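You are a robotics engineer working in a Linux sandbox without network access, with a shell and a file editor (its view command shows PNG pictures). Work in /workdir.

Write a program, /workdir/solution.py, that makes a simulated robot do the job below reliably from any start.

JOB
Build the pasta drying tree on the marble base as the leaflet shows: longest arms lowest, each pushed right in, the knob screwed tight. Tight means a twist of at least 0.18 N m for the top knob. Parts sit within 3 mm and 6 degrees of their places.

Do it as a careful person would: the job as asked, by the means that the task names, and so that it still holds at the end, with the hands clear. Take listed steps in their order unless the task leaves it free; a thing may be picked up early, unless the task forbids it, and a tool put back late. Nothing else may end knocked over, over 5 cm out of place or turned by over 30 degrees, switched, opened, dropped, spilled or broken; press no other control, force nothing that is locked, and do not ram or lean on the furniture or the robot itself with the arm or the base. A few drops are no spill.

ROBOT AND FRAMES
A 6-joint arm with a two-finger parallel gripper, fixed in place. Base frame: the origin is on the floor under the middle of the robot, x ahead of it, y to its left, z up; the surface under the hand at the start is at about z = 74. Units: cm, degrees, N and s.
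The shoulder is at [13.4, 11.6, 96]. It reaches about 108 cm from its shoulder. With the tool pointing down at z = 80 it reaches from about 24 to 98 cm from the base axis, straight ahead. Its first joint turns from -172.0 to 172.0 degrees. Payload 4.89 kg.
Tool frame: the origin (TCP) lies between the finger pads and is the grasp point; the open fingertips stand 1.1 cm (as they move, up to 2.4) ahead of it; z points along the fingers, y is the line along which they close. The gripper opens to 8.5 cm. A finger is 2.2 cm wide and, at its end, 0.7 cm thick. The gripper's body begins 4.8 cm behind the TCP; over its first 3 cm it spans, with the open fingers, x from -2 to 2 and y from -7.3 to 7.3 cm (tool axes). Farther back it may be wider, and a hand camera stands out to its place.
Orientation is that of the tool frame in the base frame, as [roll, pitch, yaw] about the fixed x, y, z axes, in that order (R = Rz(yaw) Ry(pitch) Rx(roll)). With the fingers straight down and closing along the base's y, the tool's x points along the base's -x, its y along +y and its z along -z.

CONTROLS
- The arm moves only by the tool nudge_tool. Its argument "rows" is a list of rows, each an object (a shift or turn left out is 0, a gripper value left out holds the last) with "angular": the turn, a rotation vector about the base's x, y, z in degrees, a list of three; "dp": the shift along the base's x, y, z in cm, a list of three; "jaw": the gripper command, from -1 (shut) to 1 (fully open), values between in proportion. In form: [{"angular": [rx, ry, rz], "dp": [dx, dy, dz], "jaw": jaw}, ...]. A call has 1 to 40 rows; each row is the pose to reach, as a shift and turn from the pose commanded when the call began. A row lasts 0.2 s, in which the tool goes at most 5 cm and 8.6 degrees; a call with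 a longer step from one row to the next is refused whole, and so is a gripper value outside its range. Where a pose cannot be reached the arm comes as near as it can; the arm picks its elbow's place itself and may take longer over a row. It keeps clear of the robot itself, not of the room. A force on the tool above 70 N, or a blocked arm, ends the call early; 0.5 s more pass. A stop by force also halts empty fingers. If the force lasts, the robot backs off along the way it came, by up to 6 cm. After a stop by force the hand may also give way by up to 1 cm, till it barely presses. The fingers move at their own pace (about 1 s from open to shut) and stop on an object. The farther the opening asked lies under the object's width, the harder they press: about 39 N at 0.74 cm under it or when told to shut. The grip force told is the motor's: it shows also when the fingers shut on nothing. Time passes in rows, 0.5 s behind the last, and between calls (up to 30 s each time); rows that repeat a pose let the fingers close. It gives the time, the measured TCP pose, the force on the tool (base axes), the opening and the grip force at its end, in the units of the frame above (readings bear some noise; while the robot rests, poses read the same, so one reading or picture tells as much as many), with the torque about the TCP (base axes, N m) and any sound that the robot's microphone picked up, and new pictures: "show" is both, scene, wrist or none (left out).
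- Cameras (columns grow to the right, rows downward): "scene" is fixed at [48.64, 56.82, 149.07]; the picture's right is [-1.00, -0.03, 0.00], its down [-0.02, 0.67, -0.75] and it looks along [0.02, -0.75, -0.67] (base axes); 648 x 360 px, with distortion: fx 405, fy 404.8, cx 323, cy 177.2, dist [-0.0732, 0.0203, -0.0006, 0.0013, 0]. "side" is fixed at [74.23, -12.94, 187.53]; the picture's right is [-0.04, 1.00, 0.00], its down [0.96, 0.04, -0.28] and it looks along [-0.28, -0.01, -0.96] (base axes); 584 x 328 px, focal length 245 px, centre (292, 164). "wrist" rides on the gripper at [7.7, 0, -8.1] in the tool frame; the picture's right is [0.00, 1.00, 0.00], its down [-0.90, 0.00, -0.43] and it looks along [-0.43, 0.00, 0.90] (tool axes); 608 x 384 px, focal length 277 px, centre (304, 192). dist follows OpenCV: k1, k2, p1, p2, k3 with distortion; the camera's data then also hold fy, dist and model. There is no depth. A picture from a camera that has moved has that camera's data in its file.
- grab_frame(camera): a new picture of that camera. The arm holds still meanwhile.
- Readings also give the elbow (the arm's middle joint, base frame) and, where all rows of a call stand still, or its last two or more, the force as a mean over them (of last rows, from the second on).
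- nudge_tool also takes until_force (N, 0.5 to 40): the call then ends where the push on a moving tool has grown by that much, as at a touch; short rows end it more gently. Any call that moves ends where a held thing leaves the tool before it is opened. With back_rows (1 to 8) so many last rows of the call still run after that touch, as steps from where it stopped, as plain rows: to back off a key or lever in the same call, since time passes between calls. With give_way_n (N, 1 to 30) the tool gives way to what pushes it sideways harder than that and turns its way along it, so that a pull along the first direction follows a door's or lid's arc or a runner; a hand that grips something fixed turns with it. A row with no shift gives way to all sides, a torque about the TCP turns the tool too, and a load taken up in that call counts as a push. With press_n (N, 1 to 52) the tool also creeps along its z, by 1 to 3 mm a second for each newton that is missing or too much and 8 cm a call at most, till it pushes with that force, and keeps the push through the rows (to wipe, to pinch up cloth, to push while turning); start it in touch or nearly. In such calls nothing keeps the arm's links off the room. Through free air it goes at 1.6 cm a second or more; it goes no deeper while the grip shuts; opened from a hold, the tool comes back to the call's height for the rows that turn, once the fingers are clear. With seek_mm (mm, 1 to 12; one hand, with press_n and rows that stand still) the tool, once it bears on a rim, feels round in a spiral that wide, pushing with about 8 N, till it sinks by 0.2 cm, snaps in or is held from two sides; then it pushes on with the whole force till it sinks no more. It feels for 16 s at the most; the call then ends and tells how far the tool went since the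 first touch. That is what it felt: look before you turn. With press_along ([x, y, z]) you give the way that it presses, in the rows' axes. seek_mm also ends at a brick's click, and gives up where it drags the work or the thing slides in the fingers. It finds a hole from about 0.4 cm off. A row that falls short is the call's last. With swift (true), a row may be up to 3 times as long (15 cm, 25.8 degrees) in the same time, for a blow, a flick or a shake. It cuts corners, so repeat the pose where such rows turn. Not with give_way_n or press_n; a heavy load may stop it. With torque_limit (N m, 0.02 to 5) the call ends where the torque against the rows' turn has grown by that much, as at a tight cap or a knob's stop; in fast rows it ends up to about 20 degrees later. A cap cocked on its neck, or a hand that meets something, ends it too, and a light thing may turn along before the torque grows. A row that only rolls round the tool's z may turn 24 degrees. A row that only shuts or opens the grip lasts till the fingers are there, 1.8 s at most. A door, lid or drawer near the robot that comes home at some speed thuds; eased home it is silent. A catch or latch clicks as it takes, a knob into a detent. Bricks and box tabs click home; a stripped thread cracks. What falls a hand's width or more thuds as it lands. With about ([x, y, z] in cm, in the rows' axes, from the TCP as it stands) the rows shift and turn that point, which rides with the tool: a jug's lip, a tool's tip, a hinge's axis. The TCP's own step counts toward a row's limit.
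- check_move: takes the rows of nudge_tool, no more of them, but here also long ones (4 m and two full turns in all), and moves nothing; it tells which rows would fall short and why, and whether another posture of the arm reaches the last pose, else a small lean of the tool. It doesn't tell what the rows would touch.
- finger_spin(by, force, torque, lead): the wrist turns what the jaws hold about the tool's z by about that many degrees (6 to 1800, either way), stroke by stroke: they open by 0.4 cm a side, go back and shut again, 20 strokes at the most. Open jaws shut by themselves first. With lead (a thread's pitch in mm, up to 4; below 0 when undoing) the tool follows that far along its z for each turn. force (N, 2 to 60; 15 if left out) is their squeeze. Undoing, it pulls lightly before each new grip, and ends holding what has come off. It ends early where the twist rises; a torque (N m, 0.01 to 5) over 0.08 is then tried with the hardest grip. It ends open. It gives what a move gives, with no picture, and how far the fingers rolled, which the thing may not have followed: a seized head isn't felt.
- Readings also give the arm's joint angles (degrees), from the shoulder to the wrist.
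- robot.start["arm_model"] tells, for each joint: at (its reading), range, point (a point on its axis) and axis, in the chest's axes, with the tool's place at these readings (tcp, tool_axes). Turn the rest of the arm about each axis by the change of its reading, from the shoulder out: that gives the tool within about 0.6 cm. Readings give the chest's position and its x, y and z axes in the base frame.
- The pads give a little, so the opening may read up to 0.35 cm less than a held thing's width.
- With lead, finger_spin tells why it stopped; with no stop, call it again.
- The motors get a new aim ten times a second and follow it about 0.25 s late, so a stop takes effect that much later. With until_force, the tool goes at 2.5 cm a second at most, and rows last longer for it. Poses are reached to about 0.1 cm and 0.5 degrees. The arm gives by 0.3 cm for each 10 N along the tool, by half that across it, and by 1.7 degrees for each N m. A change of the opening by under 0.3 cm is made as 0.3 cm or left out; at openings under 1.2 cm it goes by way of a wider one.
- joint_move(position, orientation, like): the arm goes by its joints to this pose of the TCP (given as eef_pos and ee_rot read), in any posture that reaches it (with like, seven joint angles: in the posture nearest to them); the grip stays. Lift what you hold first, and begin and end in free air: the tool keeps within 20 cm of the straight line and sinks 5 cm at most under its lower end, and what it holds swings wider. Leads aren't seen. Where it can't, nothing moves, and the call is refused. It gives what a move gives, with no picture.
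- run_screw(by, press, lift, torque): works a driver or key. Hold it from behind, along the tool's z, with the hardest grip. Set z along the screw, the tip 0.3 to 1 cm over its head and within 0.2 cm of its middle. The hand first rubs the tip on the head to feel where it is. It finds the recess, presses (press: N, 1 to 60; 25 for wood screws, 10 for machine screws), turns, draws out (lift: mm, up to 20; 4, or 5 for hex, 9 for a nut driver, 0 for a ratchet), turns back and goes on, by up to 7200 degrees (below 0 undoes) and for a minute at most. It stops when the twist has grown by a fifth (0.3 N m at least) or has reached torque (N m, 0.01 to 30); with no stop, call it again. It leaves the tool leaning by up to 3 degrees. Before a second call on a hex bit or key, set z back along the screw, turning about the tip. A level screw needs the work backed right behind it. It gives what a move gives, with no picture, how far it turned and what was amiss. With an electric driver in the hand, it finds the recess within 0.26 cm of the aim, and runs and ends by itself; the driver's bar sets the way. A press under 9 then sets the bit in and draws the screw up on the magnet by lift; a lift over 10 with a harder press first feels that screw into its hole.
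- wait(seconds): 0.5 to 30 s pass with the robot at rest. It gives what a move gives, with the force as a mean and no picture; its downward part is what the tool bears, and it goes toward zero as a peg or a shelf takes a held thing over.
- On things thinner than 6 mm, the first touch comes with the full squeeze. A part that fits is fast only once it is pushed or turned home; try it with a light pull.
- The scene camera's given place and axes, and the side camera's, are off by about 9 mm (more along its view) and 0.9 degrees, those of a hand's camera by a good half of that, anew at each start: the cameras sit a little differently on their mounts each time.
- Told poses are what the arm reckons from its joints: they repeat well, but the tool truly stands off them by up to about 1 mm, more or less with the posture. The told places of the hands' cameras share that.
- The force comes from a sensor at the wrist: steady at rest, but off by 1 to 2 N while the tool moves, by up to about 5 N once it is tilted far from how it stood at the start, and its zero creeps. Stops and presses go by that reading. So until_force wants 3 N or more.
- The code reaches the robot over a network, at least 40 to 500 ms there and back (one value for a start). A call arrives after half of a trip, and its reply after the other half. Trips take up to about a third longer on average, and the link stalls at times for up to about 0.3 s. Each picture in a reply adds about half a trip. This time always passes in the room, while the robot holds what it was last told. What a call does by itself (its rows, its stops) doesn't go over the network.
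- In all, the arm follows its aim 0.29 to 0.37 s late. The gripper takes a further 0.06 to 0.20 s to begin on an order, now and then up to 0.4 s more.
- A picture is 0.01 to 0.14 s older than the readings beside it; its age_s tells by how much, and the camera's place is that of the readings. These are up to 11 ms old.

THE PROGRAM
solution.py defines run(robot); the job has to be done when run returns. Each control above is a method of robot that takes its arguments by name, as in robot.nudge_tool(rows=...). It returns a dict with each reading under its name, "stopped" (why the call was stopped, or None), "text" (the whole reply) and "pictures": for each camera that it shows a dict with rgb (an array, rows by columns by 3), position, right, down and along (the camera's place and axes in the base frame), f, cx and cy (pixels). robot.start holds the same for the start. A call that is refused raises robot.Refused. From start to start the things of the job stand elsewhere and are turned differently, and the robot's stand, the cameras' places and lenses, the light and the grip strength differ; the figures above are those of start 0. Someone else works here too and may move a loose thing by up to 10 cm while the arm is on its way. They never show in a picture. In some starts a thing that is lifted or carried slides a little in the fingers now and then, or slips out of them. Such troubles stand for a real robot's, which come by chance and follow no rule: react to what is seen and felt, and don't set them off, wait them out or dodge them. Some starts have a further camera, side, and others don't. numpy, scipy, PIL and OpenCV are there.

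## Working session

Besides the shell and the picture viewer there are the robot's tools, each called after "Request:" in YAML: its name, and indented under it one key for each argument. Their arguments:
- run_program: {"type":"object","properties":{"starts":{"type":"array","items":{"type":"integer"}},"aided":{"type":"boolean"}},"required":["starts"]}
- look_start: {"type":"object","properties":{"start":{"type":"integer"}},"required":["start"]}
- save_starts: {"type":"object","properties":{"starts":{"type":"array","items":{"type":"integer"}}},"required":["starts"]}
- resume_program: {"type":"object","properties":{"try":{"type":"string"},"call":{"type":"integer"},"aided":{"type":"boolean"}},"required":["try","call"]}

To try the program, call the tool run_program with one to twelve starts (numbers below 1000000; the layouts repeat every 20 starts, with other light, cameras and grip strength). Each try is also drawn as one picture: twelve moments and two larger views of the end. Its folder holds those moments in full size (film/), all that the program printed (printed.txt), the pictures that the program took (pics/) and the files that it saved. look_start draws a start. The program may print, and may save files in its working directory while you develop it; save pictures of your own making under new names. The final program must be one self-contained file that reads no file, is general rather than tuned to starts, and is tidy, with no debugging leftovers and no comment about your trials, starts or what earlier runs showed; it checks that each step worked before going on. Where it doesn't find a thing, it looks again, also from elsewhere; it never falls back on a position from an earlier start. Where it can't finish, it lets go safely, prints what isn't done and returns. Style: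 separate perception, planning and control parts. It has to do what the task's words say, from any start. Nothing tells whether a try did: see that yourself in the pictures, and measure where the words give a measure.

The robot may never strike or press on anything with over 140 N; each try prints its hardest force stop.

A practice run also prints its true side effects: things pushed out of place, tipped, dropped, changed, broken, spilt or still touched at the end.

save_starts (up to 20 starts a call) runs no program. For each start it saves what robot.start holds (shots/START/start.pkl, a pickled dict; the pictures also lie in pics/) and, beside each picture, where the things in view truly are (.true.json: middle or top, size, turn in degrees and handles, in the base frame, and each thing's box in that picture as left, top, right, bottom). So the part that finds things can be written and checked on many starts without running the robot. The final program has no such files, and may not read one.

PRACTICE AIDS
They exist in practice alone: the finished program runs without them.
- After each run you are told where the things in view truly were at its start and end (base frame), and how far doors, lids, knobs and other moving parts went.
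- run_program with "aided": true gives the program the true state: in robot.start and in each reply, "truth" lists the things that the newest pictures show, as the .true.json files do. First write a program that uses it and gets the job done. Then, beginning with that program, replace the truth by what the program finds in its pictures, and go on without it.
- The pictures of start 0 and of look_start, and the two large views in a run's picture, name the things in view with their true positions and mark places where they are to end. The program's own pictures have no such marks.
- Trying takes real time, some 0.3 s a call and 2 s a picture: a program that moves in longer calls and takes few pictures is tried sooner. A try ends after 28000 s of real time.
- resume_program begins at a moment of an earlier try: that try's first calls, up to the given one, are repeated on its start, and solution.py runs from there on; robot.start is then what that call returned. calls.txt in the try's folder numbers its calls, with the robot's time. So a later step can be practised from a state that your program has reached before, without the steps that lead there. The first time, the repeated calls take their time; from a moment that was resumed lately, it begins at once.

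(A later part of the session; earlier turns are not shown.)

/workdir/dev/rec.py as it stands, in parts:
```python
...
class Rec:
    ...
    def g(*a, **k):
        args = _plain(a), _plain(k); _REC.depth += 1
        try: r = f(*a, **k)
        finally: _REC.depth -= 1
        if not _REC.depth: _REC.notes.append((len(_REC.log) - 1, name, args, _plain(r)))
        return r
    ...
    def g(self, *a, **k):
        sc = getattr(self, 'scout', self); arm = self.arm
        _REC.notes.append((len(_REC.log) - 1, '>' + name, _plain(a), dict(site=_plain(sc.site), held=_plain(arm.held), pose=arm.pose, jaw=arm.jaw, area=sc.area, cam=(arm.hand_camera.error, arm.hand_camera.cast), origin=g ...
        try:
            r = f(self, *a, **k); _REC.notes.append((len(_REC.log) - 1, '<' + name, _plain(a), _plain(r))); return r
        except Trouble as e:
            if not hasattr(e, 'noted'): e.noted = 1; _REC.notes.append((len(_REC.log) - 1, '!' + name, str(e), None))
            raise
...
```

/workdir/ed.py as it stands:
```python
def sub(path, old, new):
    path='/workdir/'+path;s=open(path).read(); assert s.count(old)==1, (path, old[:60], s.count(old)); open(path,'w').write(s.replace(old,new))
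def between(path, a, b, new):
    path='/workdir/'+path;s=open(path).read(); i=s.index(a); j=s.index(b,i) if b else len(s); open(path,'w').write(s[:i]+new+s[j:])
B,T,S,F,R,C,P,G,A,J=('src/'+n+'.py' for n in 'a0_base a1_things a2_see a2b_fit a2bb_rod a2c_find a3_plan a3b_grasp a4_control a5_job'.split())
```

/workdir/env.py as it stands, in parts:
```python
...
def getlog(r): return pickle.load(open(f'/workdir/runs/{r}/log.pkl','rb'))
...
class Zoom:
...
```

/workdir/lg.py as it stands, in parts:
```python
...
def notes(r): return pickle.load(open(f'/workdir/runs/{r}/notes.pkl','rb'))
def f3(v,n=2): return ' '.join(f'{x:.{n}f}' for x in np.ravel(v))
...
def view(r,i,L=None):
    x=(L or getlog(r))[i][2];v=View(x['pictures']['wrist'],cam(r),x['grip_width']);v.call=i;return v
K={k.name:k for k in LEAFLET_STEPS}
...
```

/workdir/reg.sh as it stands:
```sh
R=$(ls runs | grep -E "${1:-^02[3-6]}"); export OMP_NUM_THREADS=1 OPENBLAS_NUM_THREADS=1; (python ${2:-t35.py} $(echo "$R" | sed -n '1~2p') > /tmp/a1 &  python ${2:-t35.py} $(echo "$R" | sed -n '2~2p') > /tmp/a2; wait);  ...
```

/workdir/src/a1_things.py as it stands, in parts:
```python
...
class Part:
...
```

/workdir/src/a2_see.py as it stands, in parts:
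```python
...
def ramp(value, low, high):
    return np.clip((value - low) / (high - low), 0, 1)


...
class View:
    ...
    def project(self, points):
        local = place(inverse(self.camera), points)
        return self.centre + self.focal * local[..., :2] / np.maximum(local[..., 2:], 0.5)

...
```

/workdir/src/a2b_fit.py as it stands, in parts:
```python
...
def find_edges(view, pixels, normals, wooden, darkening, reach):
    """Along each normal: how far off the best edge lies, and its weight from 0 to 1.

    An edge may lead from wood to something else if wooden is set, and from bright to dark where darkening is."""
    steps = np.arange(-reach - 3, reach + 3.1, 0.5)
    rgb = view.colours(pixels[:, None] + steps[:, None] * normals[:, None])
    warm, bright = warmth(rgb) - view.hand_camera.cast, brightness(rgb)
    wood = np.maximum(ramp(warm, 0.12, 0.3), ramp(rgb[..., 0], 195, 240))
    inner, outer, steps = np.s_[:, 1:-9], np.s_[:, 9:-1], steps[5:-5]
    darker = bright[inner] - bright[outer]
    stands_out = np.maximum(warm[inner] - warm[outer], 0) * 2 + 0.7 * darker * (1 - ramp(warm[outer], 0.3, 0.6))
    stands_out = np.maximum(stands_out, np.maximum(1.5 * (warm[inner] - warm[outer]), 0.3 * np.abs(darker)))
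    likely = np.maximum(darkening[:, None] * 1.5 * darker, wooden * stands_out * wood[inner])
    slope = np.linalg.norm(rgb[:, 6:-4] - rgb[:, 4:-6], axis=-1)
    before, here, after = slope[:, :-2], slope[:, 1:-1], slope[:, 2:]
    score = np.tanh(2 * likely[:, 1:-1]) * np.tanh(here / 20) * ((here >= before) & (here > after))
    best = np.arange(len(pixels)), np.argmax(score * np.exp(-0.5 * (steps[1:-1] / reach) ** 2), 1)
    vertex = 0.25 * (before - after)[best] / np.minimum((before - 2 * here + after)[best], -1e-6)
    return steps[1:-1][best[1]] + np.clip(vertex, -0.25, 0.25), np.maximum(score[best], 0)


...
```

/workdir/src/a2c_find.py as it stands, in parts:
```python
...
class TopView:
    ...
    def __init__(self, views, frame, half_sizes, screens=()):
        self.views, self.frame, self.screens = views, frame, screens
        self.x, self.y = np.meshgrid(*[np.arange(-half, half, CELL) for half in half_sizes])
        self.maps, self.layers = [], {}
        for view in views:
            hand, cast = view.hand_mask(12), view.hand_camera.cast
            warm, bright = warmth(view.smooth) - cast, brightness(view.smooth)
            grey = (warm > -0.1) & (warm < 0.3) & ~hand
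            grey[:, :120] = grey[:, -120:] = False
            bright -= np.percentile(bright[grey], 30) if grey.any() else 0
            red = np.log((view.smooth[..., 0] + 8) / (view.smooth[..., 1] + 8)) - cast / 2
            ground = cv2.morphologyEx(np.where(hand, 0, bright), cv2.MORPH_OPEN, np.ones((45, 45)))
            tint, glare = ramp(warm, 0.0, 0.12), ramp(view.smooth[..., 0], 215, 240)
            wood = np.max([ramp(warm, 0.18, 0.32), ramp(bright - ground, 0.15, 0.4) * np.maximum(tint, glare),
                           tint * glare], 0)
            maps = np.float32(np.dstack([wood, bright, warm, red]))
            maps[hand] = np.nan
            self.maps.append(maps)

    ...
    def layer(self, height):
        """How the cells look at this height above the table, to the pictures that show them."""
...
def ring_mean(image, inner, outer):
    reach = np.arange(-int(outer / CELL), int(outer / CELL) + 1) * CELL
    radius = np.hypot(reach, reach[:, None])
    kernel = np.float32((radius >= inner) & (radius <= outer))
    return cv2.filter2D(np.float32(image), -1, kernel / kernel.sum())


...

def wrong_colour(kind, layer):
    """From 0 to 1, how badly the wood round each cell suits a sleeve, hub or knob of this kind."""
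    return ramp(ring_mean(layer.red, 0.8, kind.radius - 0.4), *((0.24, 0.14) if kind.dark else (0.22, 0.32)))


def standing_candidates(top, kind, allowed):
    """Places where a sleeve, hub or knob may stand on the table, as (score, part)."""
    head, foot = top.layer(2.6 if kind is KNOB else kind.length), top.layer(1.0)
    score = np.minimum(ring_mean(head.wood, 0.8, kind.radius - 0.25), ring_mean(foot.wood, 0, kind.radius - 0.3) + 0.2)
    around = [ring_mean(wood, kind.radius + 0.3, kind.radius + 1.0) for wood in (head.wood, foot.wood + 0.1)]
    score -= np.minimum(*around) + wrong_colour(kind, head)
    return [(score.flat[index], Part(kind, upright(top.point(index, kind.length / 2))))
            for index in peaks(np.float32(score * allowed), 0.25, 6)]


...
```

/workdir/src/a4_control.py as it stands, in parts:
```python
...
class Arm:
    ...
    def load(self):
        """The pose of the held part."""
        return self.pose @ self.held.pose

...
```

```bash
cd /workdir && cp -r src src_026 && python - <<'E'
from ed import *
sub(C,"""                           tint * glare], 0)""","""                           tint * glare, ramp(view.smooth[..., 0], 245, 253)], 0)""")
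between(C,"def wrong_colour","def standing_candidates",'''def wrong_colour(kind, layer):
    """From 0 to 1, how badly the wood round each cell suits a sleeve, hub or knob of this kind."""
    paleness = ring_mean(layer.bright - 2 * layer.red, 0.8, kind.radius - 0.4)
    return ramp(paleness, *((-0.25, 0.25) if kind.dark else (-0.05, -0.55)))


''')
between(F,"    darker = bright[inner]","    likely =",'''    darker, colder = bright[inner] - bright[outer], warm[inner] - warm[outer]
    stands_out = np.max([2 * np.maximum(colder, 0) + 0.7 * darker * (1 - ramp(warm[outer], 0.3, 0.6)), 1.5 * colder,
                         0.3 * (np.abs(darker) + np.abs(colder))], 0)
''')
E
bash reg.sh | tee /tmp/after
```

```text
200 19 19 | short a m1.39 s0.96 o0.91 | knob m1.40 s0.97 o0.91 | F short a m1.14 s0.95 o0.66 | free -
201 19 19 | short a m1.38 s0.96 o0.90 | long sl m1.37 s0.79 o0.95 | F short a m1.09 s0.89 o0.64 | free -
202 19 19 | medium  m1.29 s0.96 o0.81 | pale hu m1.41 s0.83 o0.99 | F short a m1.13 s0.91 o0.68 | free -
203 19 19 | medium  m1.28 s0.96 o0.80 | knob m1.34 s0.94 o0.88 | F medium  m1.21 s0.86 o0.78 | free -
204 19 19 | short a m1.28 s0.95 o0.81 | short s m1.33 s0.75 o0.90 | F short a m1.13 s0.94 o0.66 | free -
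205 19 19 | long ar m1.17 s0.96 o0.69 | long sl m1.37 s0.81 o0.94 | F short a m1.14 s0.89 o0.70 | free -
206 19 19 | medium  m1.29 s0.95 o0.81 | short s m1.40 s0.87 o0.93 | F medium  m1.11 s0.85 o0.68 | free -
207 19 19 | medium  m1.42 s0.98 o0.92 | pale hu m1.40 s0.83 o0.99 | F medium  m1.10 s0.91 o0.65 | free -
208 19 19 | short a m1.39 s0.96 o0.91 | knob m1.42 s0.97 o0.94 | F medium  m1.17 s0.91 o0.72 | free -
209 19 19 | medium  m1.37 s0.97 o0.89 | knob m1.41 s0.96 o0.93 | F medium  m1.12 s0.90 o0.67 | free -
210 19 19 | short a m1.30 s0.92 o0.84 | long sl m1.38 s0.82 o0.94 | F short a m1.14 s0.81 o0.74 | free -
211 19 19 | medium  m1.39 s0.94 o0.92 | knob m1.36 s0.96 o0.88 | F medium  m1.16 s0.85 o0.74 | free -
212 19 19 | medium  m1.27 s0.96 o0.79 | long sl m1.33 s0.82 o0.84 | F medium  m1.16 s0.89 o0.72 | free -
213 19 19 | medium  m1.34 s0.97 o0.85 | long sl m1.42 s0.88 o0.96 | F short a m1.23 s0.99 o0.74 | free -
214 19 19 | medium  m1.42 s0.97 o0.94 | knob m1.41 s0.98 o0.92 | F short a m1.15 s0.95 o0.68 | free -
215 19 19 | medium  m1.21 s0.91 o0.76 | long sl m1.31 s0.70 o0.92 | F short a m1.18 s0.93 o0.72 | free -
216 19 19 | medium  m1.41 s0.98 o0.92 | long sl m1.37 s0.84 o0.90 | F short a m1.19 s0.90 o0.74 | free -
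217 19 19 | short a m1.34 s0.96 o0.87 | short s m1.38 s0.82 o0.95 | F medium  m1.13 s0.83 o0.71 | free -
218 19 19 | long ar m1.37 s0.96 o0.89 | dark hu m1.40 s0.87 o0.97 | F pale hu m1.23 s0.50 o0.98 | free -
219 19 19 | short a m1.31 s0.95 o0.84 | knob m1.40 s0.97 o0.92 | F medium  m1.19 s0.81 o0.79 | free -
222 19 19 | short a m1.24 s0.96 o0.76 | knob m1.37 s0.97 o0.88 | F medium  m1.13 s0.84 o0.71 | free -
225 19 19 | long ar m1.28 s0.96 o0.80 | long sl m1.36 s0.78 o0.93 | F medium  m1.18 s0.88 o0.74 | free -
300 19 19 | long ar m1.24 s0.96 o0.76 | long sl m1.30 s0.67 o0.94 | F short a m1.14 s0.86 o0.71 | free -
301 19 19 | short a m1.38 s0.96 o0.90 | knob m1.36 s0.97 o0.87 | F medium  m1.13 s0.83 o0.72 | free -
303 19 19 | long ar m1.19 s0.94 o0.73 | knob m1.36 s0.94 o0.89 | F short a m1.11 s0.85 o0.69 | free -
304 19 19 | short a m1.28 s0.90 o0.83 | short s m1.38 s0.85 o0.90 | F short a m1.15 s0.89 o0.71 | free -
306 19 19 | short a m1.30 s0.94 o0.83 | knob m1.37 s0.97 o0.89 | F short a m1.09 s0.92 o0.63 | free -
308 19 19 | medium  m1.22 s0.96 o0.74 | short s m1.35 s0.88 o0.91 | F medium  m1.20 s0.93 o0.74 | free -
311 19 19 | short a m1.33 s0.95 o0.86 | dark hu m1.42 s0.95 o0.94 | F medium  m1.14 s0.83 o0.72 | free -
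313 19 19 | medium  m1.31 s0.92 o0.85 | long sl m1.41 s0.88 o0.93 | F medium  m1.18 s0.85 o0.76 | free -
320 19 19 | short a m1.32 s0.95 o0.85 | knob m1.37 s0.95 o0.90 | F short s m1.12 s0.83 o0.70 | free -
322 19 19 | short a m1.26 s0.96 o0.79 | long sl m1.38 s0.82 o0.94 | F short a m1.17 s0.90 o0.72 | free knob m0.78 s0.41 o0.58
325 19 19 | long ar m1.25 s0.96 o0.77 | long sl m1.39 s0.82 o0.95 | F medium  m1.15 s0.91 o0.69 | free medium  m0.82 s0.37 o0.63
327 19 19 | short a m1.36 s0.96 o0.88 | knob m1.40 s0.97 o0.91 | F medium  m1.16 s0.88 o0.72 | free -
329 19 19 | medium  m1.39 s0.97 o0.90 | knob m1.41 s0.99 o0.91 | F short a m1.13 s0.92 o0.67 | free -
334 19 19 | short a m1.32 s0.96 o0.84 | knob m1.41 s0.97 o0.92 | F short a m1.16 s0.94 o0.69 | free -
```

Request:
save_starts:
  starts: [420,421,422,423,424,425,426,427,428,429,430,431,432,433,434,435,436,437,438,439]

```text
shots/420: start.pkl, pics/000_scene.true.json, pics/000_wrist.true.json, pics/000_side.true.json
shots/421: start.pkl, pics/000_scene.true.json, pics/000_wrist.true.json, pics/000_side.true.json
shots/422: start.pkl, pics/000_scene.true.json, pics/000_wrist.true.json, pics/000_side.true.json
shots/423: start.pkl, pics/000_scene.true.json, pics/000_wrist.true.json, pics/000_side.true.json
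shots/424: start.pkl, pics/000_scene.true.json, pics/000_wrist.true.json, pics/000_side.true.json
shots/425: start.pkl, pics/000_scene.true.json, pics/000_wrist.true.json, pics/000_side.true.json
shots/426: start.pkl, pics/000_scene.true.json, pics/000_wrist.true.json, pics/000_side.true.json
shots/427: start.pkl, pics/000_scene.true.json, pics/000_wrist.true.json, pics/000_side.true.json
shots/428: start.pkl, pics/000_scene.true.json, pics/000_wrist.true.json, pics/000_side.true.json
shots/429: start.pkl, pics/000_scene.true.json, pics/000_wrist.true.json, pics/000_side.true.json
shots/430: start.pkl, pics/000_scene.true.json, pics/000_wrist.true.json, pics/000_side.true.json
shots/431: start.pkl, pics/000_scene.true.json, pics/000_wrist.true.json, pics/000_side.true.json
shots/432: start.pkl, pics/000_scene.true.json, pics/000_wrist.true.json, pics/000_side.true.json
shots/433: start.pkl, pics/000_scene.true.json, pics/000_wrist.true.json, pics/000_side.true.json
shots/434: start.pkl, pics/000_scene.true.json, pics/000_wrist.true.json, pics/000_side.true.json
shots/435: start.pkl, pics/000_scene.true.json, pics/000_wrist.true.json, pics/000_side.true.json
shots/436: start.pkl, pics/000_scene.true.json, pics/000_wrist.true.json, pics/000_side.true.json
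shots/437: start.pkl, pics/000_scene.true.json, pics/000_wrist.true.json, pics/000_side.true.json
shots/438: start.pkl, pics/000_scene.true.json, pics/000_wrist.true.json, pics/000_side.true.json
shots/439: start.pkl, pics/000_scene.true.json, pics/000_wrist.true.json, pics/000_side.true.json
```

Request:
save_starts:
  starts: [440,441,442,443,444,445,446,447,448,449,450,451,452,453,454,455,456,457,458,459]

```text
shots/440: start.pkl, pics/000_scene.true.json, pics/000_wrist.true.json, pics/000_side.true.json
shots/441: start.pkl, pics/000_scene.true.json, pics/000_wrist.true.json, pics/000_side.true.json
shots/442: start.pkl, pics/000_scene.true.json, pics/000_wrist.true.json, pics/000_side.true.json
shots/443: start.pkl, pics/000_scene.true.json, pics/000_wrist.true.json, pics/000_side.true.json
shots/444: start.pkl, pics/000_scene.true.json, pics/000_wrist.true.json, pics/000_side.true.json
shots/445: start.pkl, pics/000_scene.true.json, pics/000_wrist.true.json, pics/000_side.true.json
shots/446: start.pkl, pics/000_scene.true.json, pics/000_wrist.true.json, pics/000_side.true.json
shots/447: start.pkl, pics/000_scene.true.json, pics/000_wrist.true.json, pics/000_side.true.json
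shots/448: start.pkl, pics/000_scene.true.json, pics/000_wrist.true.json, pics/000_side.true.json
shots/449: start.pkl, pics/000_scene.true.json, pics/000_wrist.true.json, pics/000_side.true.json
shots/450: start.pkl, pics/000_scene.true.json, pics/000_wrist.true.json, pics/000_side.true.json
shots/451: start.pkl, pics/000_scene.true.json, pics/000_wrist.true.json, pics/000_side.true.json
shots/452: start.pkl, pics/000_scene.true.json, pics/000_wrist.true.json, pics/000_side.true.json
shots/453: start.pkl, pics/000_scene.true.json, pics/000_wrist.true.json, pics/000_side.true.json
shots/454: start.pkl, pics/000_scene.true.json, pics/000_wrist.true.json, pics/000_side.true.json
shots/455: start.pkl, pics/000_scene.true.json, pics/000_wrist.true.json, pics/000_side.true.json
shots/456: start.pkl, pics/000_scene.true.json, pics/000_wrist.true.json, pics/000_side.true.json
shots/457: start.pkl, pics/000_scene.true.json, pics/000_wrist.true.json, pics/000_side.true.json
shots/458: start.pkl, pics/000_scene.true.json, pics/000_wrist.true.json, pics/000_side.true.json
shots/459: start.pkl, pics/000_scene.true.json, pics/000_wrist.true.json, pics/000_side.true.json
```

Request:
save_starts:
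  starts: [460,461,462,463,464,465,466,467,468,469,470,471,472,473,474,475,476,477,478,479]

```text
shots/460: start.pkl, pics/000_scene.true.json, pics/000_wrist.true.json, pics/000_side.true.json
shots/461: start.pkl, pics/000_scene.true.json, pics/000_wrist.true.json, pics/000_side.true.json
shots/462: start.pkl, pics/000_scene.true.json, pics/000_wrist.true.json, pics/000_side.true.json
shots/463: start.pkl, pics/000_scene.true.json, pics/000_wrist.true.json, pics/000_side.true.json
shots/464: start.pkl, pics/000_scene.true.json, pics/000_wrist.true.json, pics/000_side.true.json
shots/465: start.pkl, pics/000_scene.true.json, pics/000_wrist.true.json, pics/000_side.true.json
shots/466: start.pkl, pics/000_scene.true.json, pics/000_wrist.true.json, pics/000_side.true.json
shots/467: start.pkl, pics/000_scene.true.json, pics/000_wrist.true.json, pics/000_side.true.json
shots/468: start.pkl, pics/000_scene.true.json, pics/000_wrist.true.json, pics/000_side.true.json
shots/469: start.pkl, pics/000_scene.true.json, pics/000_wrist.true.json, pics/000_side.true.json
shots/470: start.pkl, pics/000_scene.true.json, pics/000_wrist.true.json, pics/000_side.true.json
shots/471: start.pkl, pics/000_scene.true.json, pics/000_wrist.true.json, pics/000_side.true.json
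shots/472: start.pkl, pics/000_scene.true.json, pics/000_wrist.true.json, pics/000_side.true.json
shots/473: start.pkl, pics/000_scene.true.json, pics/000_wrist.true.json, pics/000_side.true.json
shots/474: start.pkl, pics/000_scene.true.json, pics/000_wrist.true.json, pics/000_side.true.json
shots/475: start.pkl, pics/000_scene.true.json, pics/000_wrist.true.json, pics/000_side.true.json
shots/476: start.pkl, pics/000_scene.true.json, pics/000_wrist.true.json, pics/000_side.true.json
shots/477: start.pkl, pics/000_scene.true.json, pics/000_wrist.true.json, pics/000_side.true.json
shots/478: start.pkl, pics/000_scene.true.json, pics/000_wrist.true.json, pics/000_side.true.json
shots/479: start.pkl, pics/000_scene.true.json, pics/000_wrist.true.json, pics/000_side.true.json
```

Request:
save_starts:
  starts: [480,481,482,483,484,485,486,487,488,489,490,491,492,493,494,495,496,497,498,499]

```text
shots/480: start.pkl, pics/000_scene.true.json, pics/000_wrist.true.json, pics/000_side.true.json
shots/481: start.pkl, pics/000_scene.true.json, pics/000_wrist.true.json, pics/000_side.true.json
shots/482: start.pkl, pics/000_scene.true.json, pics/000_wrist.true.json, pics/000_side.true.json
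shots/483: start.pkl, pics/000_scene.true.json, pics/000_wrist.true.json, pics/000_side.true.json
shots/484: start.pkl, pics/000_scene.true.json, pics/000_wrist.true.json, pics/000_side.true.json
shots/485: start.pkl, pics/000_scene.true.json, pics/000_wrist.true.json, pics/000_side.true.json
shots/486: start.pkl, pics/000_scene.true.json, pics/000_wrist.true.json, pics/000_side.true.json
shots/487: start.pkl, pics/000_scene.true.json, pics/000_wrist.true.json, pics/000_side.true.json
shots/488: start.pkl, pics/000_scene.true.json, pics/000_wrist.true.json, pics/000_side.true.json
shots/489: start.pkl, pics/000_scene.true.json, pics/000_wrist.true.json, pics/000_side.true.json
shots/490: start.pkl, pics/000_scene.true.json, pics/000_wrist.true.json, pics/000_side.true.json
shots/491: start.pkl, pics/000_scene.true.json, pics/000_wrist.true.json, pics/000_side.true.json
shots/492: start.pkl, pics/000_scene.true.json, pics/000_wrist.true.json, pics/000_side.true.json
shots/493: start.pkl, pics/000_scene.true.json, pics/000_wrist.true.json, pics/000_side.true.json
shots/494: start.pkl, pics/000_scene.true.json, pics/000_wrist.true.json, pics/000_side.true.json
shots/495: start.pkl, pics/000_scene.true.json, pics/000_wrist.true.json, pics/000_side.true.json
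shots/496: start.pkl, pics/000_scene.true.json, pics/000_wrist.true.json, pics/000_side.true.json
shots/497: start.pkl, pics/000_scene.true.json, pics/000_wrist.true.json, pics/000_side.true.json
shots/498: start.pkl, pics/000_scene.true.json, pics/000_wrist.true.json, pics/000_side.true.json
shots/499: start.pkl, pics/000_scene.true.json, pics/000_wrist.true.json, pics/000_side.true.json
```

```bash
cd /workdir && cat > t37.py <<'E'
import pickle,glob,numpy as np,cv2,os
D={}
for f in glob.glob('shots/*/start.pkl'): D[int(f.split('/')[1])]=pickle.load(open(f,'rb'))['pictures']['wrist']['rgb']
for f in glob.glob('runs/02[3-9]*/pics/000_wrist.png'): D.setdefault(int(f.split('start')[1].split('/')[0]),cv2.imread(f)[...,::-1])
F={}
for s,im in D.items():
    im=np.float32(im[:250]);g=im.mean(2);m=np.log(np.median(im.reshape(-1,3),0))
    lap=g-cv2.GaussianBlur(g,(0,0),1);e1=np.abs(cv2.GaussianBlur(g,(0,0),.7)-cv2.GaussianBlur(g,(0,0),1.4));e2=np.abs(cv2.GaussianBlur(g,(0,0),2)-cv2.GaussianBlur(g,(0,0),4))
    F[s]=np.array([np.log(g.mean()),np.log(im[...,0].mean()/im[...,2].mean()),np.log(im[...,1].mean()**2/im[...,0].mean()/im[...,2].mean())/2,np.log(np.percentile(np.abs(lap),20)/g.mean()+1e-4),np.log(np.percentile(e1,99)/np.percentile(e2,99))])
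S=sorted(F);R=np.array([F[s]-np.median([F[t] for t in S if t%20==s%20],0) for s in S])
for i,n in enumerate(('bright','warm','green','noise','sharp')):
    o=np.argsort(R[:,i]);print(n,'low',[(S[j],round(R[j,i],2)) for j in o[:7]]);print(n,'high',[(S[j],round(R[j,i],2)) for j in o[::-1][:9]])
print(325,R[S.index(325)].round(2))
E
python t37.py | sed 's/np.float[0-9]*//g'; python lc.py 026_start320 | cut -c1-170 | sed -n 1,60p
```

```text
bright low [(409, (-0.43)), (16, (-0.39)), (497, (-0.38)), (479, (-0.36)), (13, (-0.29)), (445, (-0.28)), (404, (-0.27))]
bright high [(327, (0.3)), (18, (0.28)), (498, (0.27)), (473, (0.27)), (449, (0.23)), (414, (0.23)), (412, (0.23)), (424, (0.23)), (419, (0.22))]
warm low [(205, (-0.27)), (415, (-0.21)), (438, (-0.2)), (427, (-0.19)), (452, (-0.17)), (499, (-0.16)), (474, (-0.15))]
warm high [(493, (0.2)), (455, (0.19)), (462, (0.17)), (413, (0.17)), (479, (0.17)), (429, (0.16)), (424, (0.14)), (203, (0.13)), (454, (0.13))]
green low [(433, (-0.05)), (14, (-0.04)), (485, (-0.03)), (427, (-0.03)), (467, (-0.03)), (428, (-0.03)), (431, (-0.03))]
green high [(412, (0.04)), (446, (0.04)), (475, (0.04)), (435, (0.04)), (429, (0.03)), (15, (0.03)), (492, (0.03)), (301, (0.03)), (225, (0.02))]
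noise low [(417, (-0.77)), (401, (-0.67)), (217, (-0.66)), (490, (-0.63)), (17, (-0.59)), (436, (-0.55)), (452, (-0.55))]
noise high [(423, (0.88)), (214, (0.63)), (424, (0.6)), (322, (0.6)), (475, (0.56)), (409, (0.55)), (304, (0.52)), (207, (0.48)), (482, (0.48))]
sharp low [(459, (-0.49)), (480, (-0.46)), (400, (-0.45)), (429, (-0.42)), (469, (-0.4)), (456, (-0.4)), (436, (-0.35))]
sharp high [(225, (0.4)), (304, (0.31)), (478, (0.29)), (329, (0.27)), (499, (0.25)), (200, (0.25)), (421, (0.24)), (430, (0.22)), (497, (0.21))]
325 [ 0.08  0.    0.01 -0.02 -0.22]
== 026_start320
0 0s explore  19/19
33 65s step long sleeve H(-0.04 -0.03 -0.04,-0.0) F(0.01 0.03 0.02,-0.0|0.9 0.8)
54 138s step pale hub H(0.01 -0.03 -0.03,0.1) F(-0.01 -0.01 -0.01,0.5|0.9 1.0)
73 185s step long arm H(0.00 0.02 0.06,0.0) F(0.01 0.01 -0.01,-0.4|0.9 1.0). P-0.06 S0.01
91 219s step long arm H(-0.00 0.03 -0.01,0.0) F(-0.01 0.02 0.04,-1.2|0.9 0.8). P-0.10 S0.03
109 253s step long arm !!118:injected
118 270s explore  15/15
135 303s step long arm H(0.00 0.01 0.05,0.0) F(0.05 -0.03 -0.07,-0.2|0.9 0.8). P-0.04 S0.22. PUSH0.00
161 367s step long arm !!161:no long arm was found within reach
161 367s explore  14/14
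178 400s step long arm !!178:no long arm was found within reach
178 400s explore  14/14 L(0.5 0.1 0.0|1.0 1.0 nan) !!199:the long arm could not be picked up
199 466s explore  14/14
216 499s step long arm H(0.00 0.02 0.00,0.0) F(-0.03 -0.00 -0.03,-0.8|0.5 1.0). P-0.06 S0.21. PUSH0.00
244 565s step short sleeve H(0.05 0.00 -0.06,0.1) F(-0.03 0.02 -0.05,-0.0|0.6 0.7)
264 612s step dark hub H(-0.01 -0.01 -0.02,0.0) F(0.01 0.03 0.00,0.0|0.6 nan)
283 658s step medium arm H(0.00 0.04 0.08,0.0) F(0.05 0.01 -0.00,0.2|0.9 0.9). P-0.04 S0.01
301 696s step medium arm H(0.00 -0.00 0.05,0.0) F(0.05 -0.01 -0.05,-0.0|0.8 0.9). P-0.02 S0.12
319 733s step medium arm H(0.00 0.02 0.07,0.0) F(0.06 0.05 -0.04,-0.4|0.8 0.9). P-0.06 S0.03
337 769s step medium arm H(0.00 0.03 0.06,0.0) F(0.07 0.02 -0.00,-0.4|0.9 1.0). P-0.06 S0.03
355 807s step short sleeve !!362:injected F(0.01 -0.00 0.01,0.0|0.0 0.2) !!365:the short sleeve does not sit where it belongs
365 827s explore  6/7 6/7 7/7 RESCUE !!454:the short sleeve could not be picked up
454 1015s explore  7/7 RESCUE H(0.00 0.00 0.00,0.0)
482 1084s put_down 
487 1094s step short sleeve L(-0.1 -0.2 -1.1|nan 0.6 0.3) L(0.3 0.3 0.4|nan 1.0 1.0) H(0.02 -0.03 -0.08,-0.3) F(-0.02 0.01 -0.01,-0.0|0.9 0.8)
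516 1148s step pale hub H(0.02 0.02 -0.05,-0.0) F(-0.02 -0.01 -0.04,0.2|0.9 1.0)
541 1202s step short arm !!550:injected
550 1219s explore  5/5
567 1250s step short arm L(0.4 0.1 0.1|1.0 1.0 nan) H(0.00 0.01 -0.01,0.0) F(-0.02 0.03 -0.04,-0.3|0.9 1.0). P-0.02 S0.03
591 1306s step short arm H(0.00 0.00 0.03,0.0) F(-0.03 -0.00 -0.08,-0.5|0.8 1.0). P-0.13 S0.02
609 1343s step short arm H(0.00 -0.00 0.03,0.0) F(0.02 0.00 -0.05,-0.4|0.8 1.0). P-0.05 S0.07
627 1379s step short arm H(0.00 0.03 0.07,0.0) F(-0.02 0.04 -0.05,-0.8|0.7 1.0). P-0.17 S0.02
645 1417s step knob H(0.02 -0.02 0.00,-0.3). P-0.00 spin[1020 ] spin[900 ] spin[253 the twist at the wrist rose to the torque asked for]
663 1621s inspect  S0.12 S-0.00 S0.16 S0.02 S0.07 S0.09 S0.04 S0.03 S0.07 S0.02 S0.11 S-0.02
end 674 calls 1649s
```

```bash
cd /workdir && cat t29.py t32.py | head -60; cat > t38.py <<'E'
from lg import *
r=sys.argv[1];N=notes(r);L=getlog(r);a,b=map(int,sys.argv[2:4])
for c,n,args,res in N:
    if not a<=c<=b: continue
    if n in('find_parts','find_fallen'): print(c,n,[(p[1],f3(p[2][:3,3],2),f3(p[2][:3,2],2)) for p in res if Part(K[p[1]],p[2]).has_fallen or p[1]==sys.argv[4]])
    if n=='fit_resting': print(c,n,f3(res[1][:3,3]),f3(res[1][:3,2]),f3(res[2]))
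    if n.startswith('plan_') and (n!='plan_part' or args[0][1][0][1]==sys.argv[4]): print(c,n,res and round(res[5],1))
    if n[0]=='!': print(c,n,args)
E
python t38.py 026_start320 118 230 'long arm'; python lg.py 026_start320 195 200
```

```text
from t13 import *
import itertools
for r in sys.argv[1:]:
    L=getlog(r);N=notes(r);res=[x for x in N if x[1]=='>take_stock'][-1][3];s=mksite(res['site']);tool=res['pose']
    s.loose=[Part(K[n],p) for n,p in pickle.load(open(f'runs/{r}/found.pkl','rb'))]
    normal=[p for p in s.loose if not p.has_fallen];fallen=[p for p in s.loose if p.has_fallen]
    for p in fallen:
        # the site as it is at this part's turn, with only this part fallen
        z=Site(s.table,s.leaflet,s.rod);z.racks=s.racks;z.built=list(s.built);z.loose=normal+[p]
        for k in s.to_do():
            if k is p.kind: break
            z.built.append(Part(k,z.seats(k)[0]))
            q=[o for o in z.loose if o.kind is k and o is not p]
            if q: z.loose.remove(q[0])
        t=time.time();a=plan_part(z,[p],tool);b=None
        if not a or a.cost>AWKWARD: b=plan_staging(z,p,z,tool)
        print(r[-3:],p.kind.name,f3(p.centre,0),'slope %.2f'%p.pose[2,2],'built',len(z.built),'direct',a and '%.1f'%a.cost,'staged',b and '%.1f'%b.cost,'%.0fs'%(time.time()-t),flush=True)
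from t30 import *
for r in RUNS:
    for z,p,tool in cases(r):
        if plan_part(z,[p],tool) or plan_staging(z,p,z,tool): continue
        t=time.time();a=plan_rescue(z,p);T=a and a.pick@a.grip
        print(r[-3:],p.kind.name,f3(p.centre,0),a and ('%.1f'%a.cost,'tilt %.0f'%np.degrees(np.arccos(-T[2,2])),'skew %.2f'%abs(a.grip[2,1]),'along %.1f'%a.grip[2,3],f3(a.put[:3,3],0)),'%.0fs'%(time.time()-t),flush=True)
118 !measure_socket injected
135 find_parts [('long arm', '26.24 -41.18 76.10', '0.95 -0.32 0.00'), ('long arm', '28.94 -36.03 76.10', '0.87 -0.49 0.00')]
135 plan_part 7.1
135 plan_part None
135 plan_staging None
135 plan_part None
135 plan_part 7.1
139 fit_resting 26.31 -41.11 76.10 0.95 -0.32 0.00 1.00 1.00 nan
161 plan_part None
161 !step no long arm was found within reach
178 find_parts [('long arm', '28.94 -36.01 76.10', '0.88 -0.48 0.00')]
178 plan_part None
178 plan_staging None
178 plan_part None
178 plan_part None
178 !step no long arm was found within reach
195 find_parts [('long arm', '28.96 -35.99 76.10', '0.88 -0.48 0.00')]
195 plan_part None
195 plan_staging 9.1
199 fit_resting 28.93 -36.08 76.55 0.87 -0.50 0.06 1.00 1.00 nan
199 plan_staging None
199 !take the long arm could not be picked up
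216 find_parts [('long arm', '28.91 -36.11 76.55', '0.87 -0.49 0.06')]
216 plan_part 8.1
216 plan_part 8.1
222 fit_resting 28.96 -36.08 76.49 0.87 -0.50 0.05 1.00 1.00 nan
195 447s look @ 16.57 -56.55 114.11 F -0.1 -0.5 0.9 w8.52 
    find_parts 14 of 14
    plan_part None
    plan_staging tilt 16 roll 0 cost 9.1
196 463s 9r[8.0 17.9 -27.8]  @ 24.56 -38.58 86.32 F -0.6 -0.5 1.3 w2.25 
197 464s look @ 24.56 -38.59 86.32 F 0.0 -0.4 1.2 w2.25 
198 466s 3r[2.6 4.2 -1.2]  @ 27.16 -34.45 85.12 F -0.9 -0.2 0.9 w2.25 
199 466s look @ 27.16 -34.46 85.12 F -0.6 -0.3 0.9 w2.25 
    fit_resting 0.45 0.09 0.02 -1.24 3.21 -0.00 | 1.00 1.00 nan
    plan_staging None
    !take the long arm could not be picked up
    >explore 
200 470s 12r[7.6 -36.1 29.0]  @ 34.73 -70.50 114.11 F -1.2 0.6 0.5 w8.52 
```

```bash
cd /workdir && python t38.py 026_start320 365 490 'short sleeve' | cut -c1-200; python lg.py 026_start320 399 418 | cut -c1-150;  python t38.py 026_start322 150 300 'long arm' | cut -c1-250
```

```text
365 !thread the short sleeve does not sit where it belongs
382 find_parts []
399 find_parts []
399 find_fallen [('short sleeve', '43.09 -44.70 75.41', '-0.81 0.59 0.01')]
399 plan_part None
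399 plan_staging None
399 plan_part None
399 plan_rescue 5.9
404 fit_resting 43.10 -44.67 75.48 -0.81 0.59 0.01 nan 0.90 nan
413 fit_resting 43.11 -44.66 75.42 -0.81 0.59 0.01 nan 0.91 nan
422 fit_resting 43.12 -44.67 75.46 -0.80 0.60 0.01 nan 0.90 nan
431 fit_resting 43.13 -44.72 75.47 -0.79 0.61 0.01 nan 0.91 nan
440 fit_resting 43.13 -44.79 75.36 -0.79 0.62 0.01 nan 0.91 nan
449 fit_resting 43.16 -44.82 75.44 -0.78 0.63 0.01 nan 0.91 nan
454 !take the short sleeve could not be picked up
471 find_parts [('short sleeve', '43.14 -44.84 75.44', '-0.78 0.63 0.01')]
471 plan_part None
471 plan_staging None
471 plan_part None
471 plan_rescue 7.2
476 fit_resting 43.17 -44.79 75.50 -0.77 0.63 -0.00 nan 0.93 nan
487 plan_part 3.3
487 plan_part 3.3
399 898s look @ 87.25 14.17 100.16 F 0.7 -1.4 1.5 w8.49 
    find_parts 6 of 7
    plan_part None
    plan_staging None
    plan_part None
    plan_rescue tilt 20 roll -0 cost 5.9
400 933s 20r[-27.1 -49.8 -2.0]  @ 60.10 -35.64 98.09 F -1.4 0.1 0.6 w5.01 
401 937s 17r[-22.3 -6.3 -13.3]  @ 37.81 -41.90 84.85 F -2.6 1.3 1.2 w5.01 
402 938s look @ 37.81 -41.91 84.86 F -2.5 1.3 1.3 w5.01 
403 940s 3r[2.8 -4.2 -0.9]  @ 40.62 -46.14 83.86 F -1.3 1.3 0.5 w5.01 
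404 940s look @ 40.61 -46.13 83.86 F -1.4 1.5 0.4 w5.01 
    fit_resting -0.07 -0.03 0.01 0.07 0.04 0.02 | nan 0.90 nan
405 942s 2r[1.0 0.6 -3.2]  @ 41.69 -45.43 80.63 F -1.5 0.2 0.6 w5.01 
406 944s 7r[1.0 0.6 -3.3] until_force=7 @ 42.72 -44.86 77.36 F -2.0 0.6 0.8 w5.01 
407 946s 1r[0.0 0.0 0.0]  @ 42.72 -44.86 77.37 F -1.8 0.6 1.0 w4.41 
408 947s 1r[0.0 0.0 0.0]  @ 42.71 -44.86 77.37 F -2.4 0.5 0.9 w4.95 
409 949s 6r[-2.1 -1.2 6.6]  @ 40.63 -46.04 83.93 F -1.6 0.8 -0.2 w4.95 
410 950s 3r[-2.8 4.2 0.9]  @ 37.81 -41.92 84.83 F -2.1 0.2 0.6 w4.95 
411 951s look @ 37.81 -41.92 84.83 F -1.8 0.8 0.3 w4.95 
412 953s 3r[2.8 -4.2 -0.9]  @ 40.65 -46.07 83.92 F -1.8 1.5 0.6 w4.95 
413 954s look @ 40.64 -46.06 83.92 F -1.9 1.8 0.6 w4.95 
    fit_resting 0.06 -0.02 -0.01 0.05 0.14 0.02 | nan 0.91 nan
414 955s 2r[1.0 0.6 -3.3]  @ 41.74 -45.43 80.57 F -1.8 1.5 1.0 w4.95 
415 957s 8r[1.0 0.6 -3.3] until_force=7 @ 42.69 -44.89 77.28 F -1.8 0.9 0.8 w4.95 
416 959s 1r[0.0 0.0 0.0]  @ 42.69 -44.89 77.28 F -1.8 1.1 0.9 w4.41 
417 960s 1r[0.0 0.0 0.0]  @ 42.69 -44.89 77.28 F -2.1 1.4 0.8 w4.95 
418 962s 6r[-2.1 -1.2 6.6]  @ 40.61 -46.02 83.88 F -2.2 0.6 0.5 w4.95 
153 fit_resting 83.74 -14.72 76.09 -0.56 0.83 -0.00 0.98 1.00 nan
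167 plan_part 6.4
171 fit_resting 36.67 -49.63 76.08 -0.68 0.74 -0.00 1.00 1.00 nan
179 fit_resting 36.72 -49.65 76.09 -0.68 0.73 -0.00 1.00 1.00 nan
193 plan_part 6.9
197 fit_resting 31.91 -53.96 76.08 -0.68 0.74 -0.00 1.00 1.00 nan
211 plan_part None
211 !step no long arm was found within reach
228 find_parts [('long arm', '88.66 -12.14 76.15', '-0.55 0.83 -0.00')]
245 find_parts [('long arm', '88.63 -12.15 76.18', '-0.55 0.84 -0.00')]
245 find_fallen [('long arm', '88.63 -12.15 76.18', '-0.55 0.84 -0.00')]
245 plan_part None
245 plan_staging None
245 plan_part None
245 plan_part None
245 !step no long arm was found within reach
262 find_parts [('long arm', '88.65 -12.08 76.19', '-0.55 0.83 -0.00')]
279 find_parts [('long arm', '88.63 -12.10 76.22', '-0.55 0.84 -0.00')]
279 find_fallen [('long arm', '88.63 -12.10 76.22', '-0.55 0.84 -0.00')]
279 plan_part None
279 plan_staging None
279 plan_part None
279 plan_part None
279 !step no long arm was found within reach
296 find_parts [('long arm', '88.67 -12.15 76.23', '-0.55 0.84 -0.00')]
```

```bash
cd /workdir && cat > t39.py <<'E'
from lg import *
r='026_start320';L=getlog(r);N=notes(r)
for c,n,a,res in N:
    if n=='plan_rescue': print(c,'skew',abs(res[3][2,1]))
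ims=[cv2.resize(L[i][2]['pictures']['wrist']['rgb'],None,fx=1,fy=1) for i in (402,404)]
r='026_start322';L=getlog(r);N=notes(r)
print([ (c,a) for c,n,a,res in N if n[0]=='!'])
for i in range(228,300):
    T=[t for t in L[i][2].get('truth',[]) if t['name']=='long arm' and t['centre'][2]<85]
    if len(T)>1: print(i,[(np.round(t['centre'],1)) for t in T]);break
for i in range(228,300):
    for t in L[i][2].get('truth',[]):
        if t['name']=='long arm' and t['centre'][2]<85 and abs(t['centre'][0]-88.6)>1: print(i,t);break
    else: continue
    break
print([(c,[(p[1],f3(p[2][:3,3],1)) for p in res if Part(K[p[1]],p[2]).has_fallen],len(res),len(a[0][1])) for c,n,a,res in N if n=='find_fallen' or n=='find_parts' and c<310])
p=np.array([88.6,-12.1,76.1]);V=[view(r,i,L) for i in range(229,246) if 'wrist' in (L[i][2].get('pictures') or {})]
ok=[v for v in V if 60<v.project(p)[0]<550 and 60<v.project(p)[1]<330]
ims2=[Zoom(v,v.project(p),304,192,2).im for v in (ok*2)[:2]]
cv2.imwrite('v/a.png',np.vstack([np.hstack(ims),np.hstack(ims2)])[...,::-1])
E
python t39.py; python lc.py 026_start322 | cut -c1-150 | sed -n 7,22p
```

```text
399 skew 0.9146362324964991
471 skew 0.933794362177562
[(115, 'injected'), (211, 'no long arm was found within reach'), (245, 'no long arm was found within reach'), (279, 'no long arm was found within reach'), (445, 'no medium arm was found within reach'), (503, 'the pale hub is not where it was'), (552, 'injected'), (599, 'the short arm has swung round in the fingers')]
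[(32, [], 19, 19), (132, [], 16, 17), (149, [], 16, 17), (149, [], 16, 17), (228, [], 13, 14), (245, [], 13, 14), (245, [], 13, 14), (262, [], 13, 14), (279, [], 13, 14), (279, [], 13, 14), (296, [], 13, 14), (313, [('long arm', '88.7 -12.1 76.3')], 13, 14), (588, [('short arm', '58.4 -32.5 74.5')], 5, 5)]
105 273s step long arm !!115:injected
115 299s explore  16/17 16/17 16/17
149 374s step long arm H(0.00 0.02 0.02,0.0) F(-0.04 0.02 -0.01,-0.3|0.9 1.0). P-0.09 S-0.07
167 435s step long arm H(0.00 0.00 0.03,0.0) F(-0.01 -0.01 -0.02,-0.7|0.9 1.0). P-0.07 S-0.01
193 484s step long arm H(-0.00 0.00 0.04,0.0) F(-0.07 -0.00 -0.04,-0.5|0.8 1.0). P0.03 S0.17
211 522s step long arm !!211:no long arm was found within reach
211 522s explore  13/14 13/14 13/14
245 600s step long arm !!245:no long arm was found within reach
245 600s explore  13/14 13/14 13/14
279 705s step long arm !!279:no long arm was found within reach
279 705s explore  13/14 13/14 13/14 RESCUE H(-0.00 0.04 0.01,-0.0)
325 873s put_down 
330 883s step long arm L(-0.2 -1.3 -0.1|1.0 1.0 nan) H(0.00 0.01 -0.02,0.0) F(-0.01 0.03 -0.04,-0.7|0.9 1.0). P-0.06 S0.07
352 923s step short sleeve H(0.09 -0.02 -0.07,0.0) F(-0.03 -0.02 -0.04,-0.0|0.5 0.9)
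372 971s step dark hub H(0.01 -0.00 -0.05,0.0) SEEK F(0.00 0.02 -0.03,-0.3|0.7 0.9)
391 1025s step medium arm H(-0.00 0.01 0.01,0.0) F(0.00 0.01 -0.08,0.5|0.9 0.9). P0.04 S0.10
```

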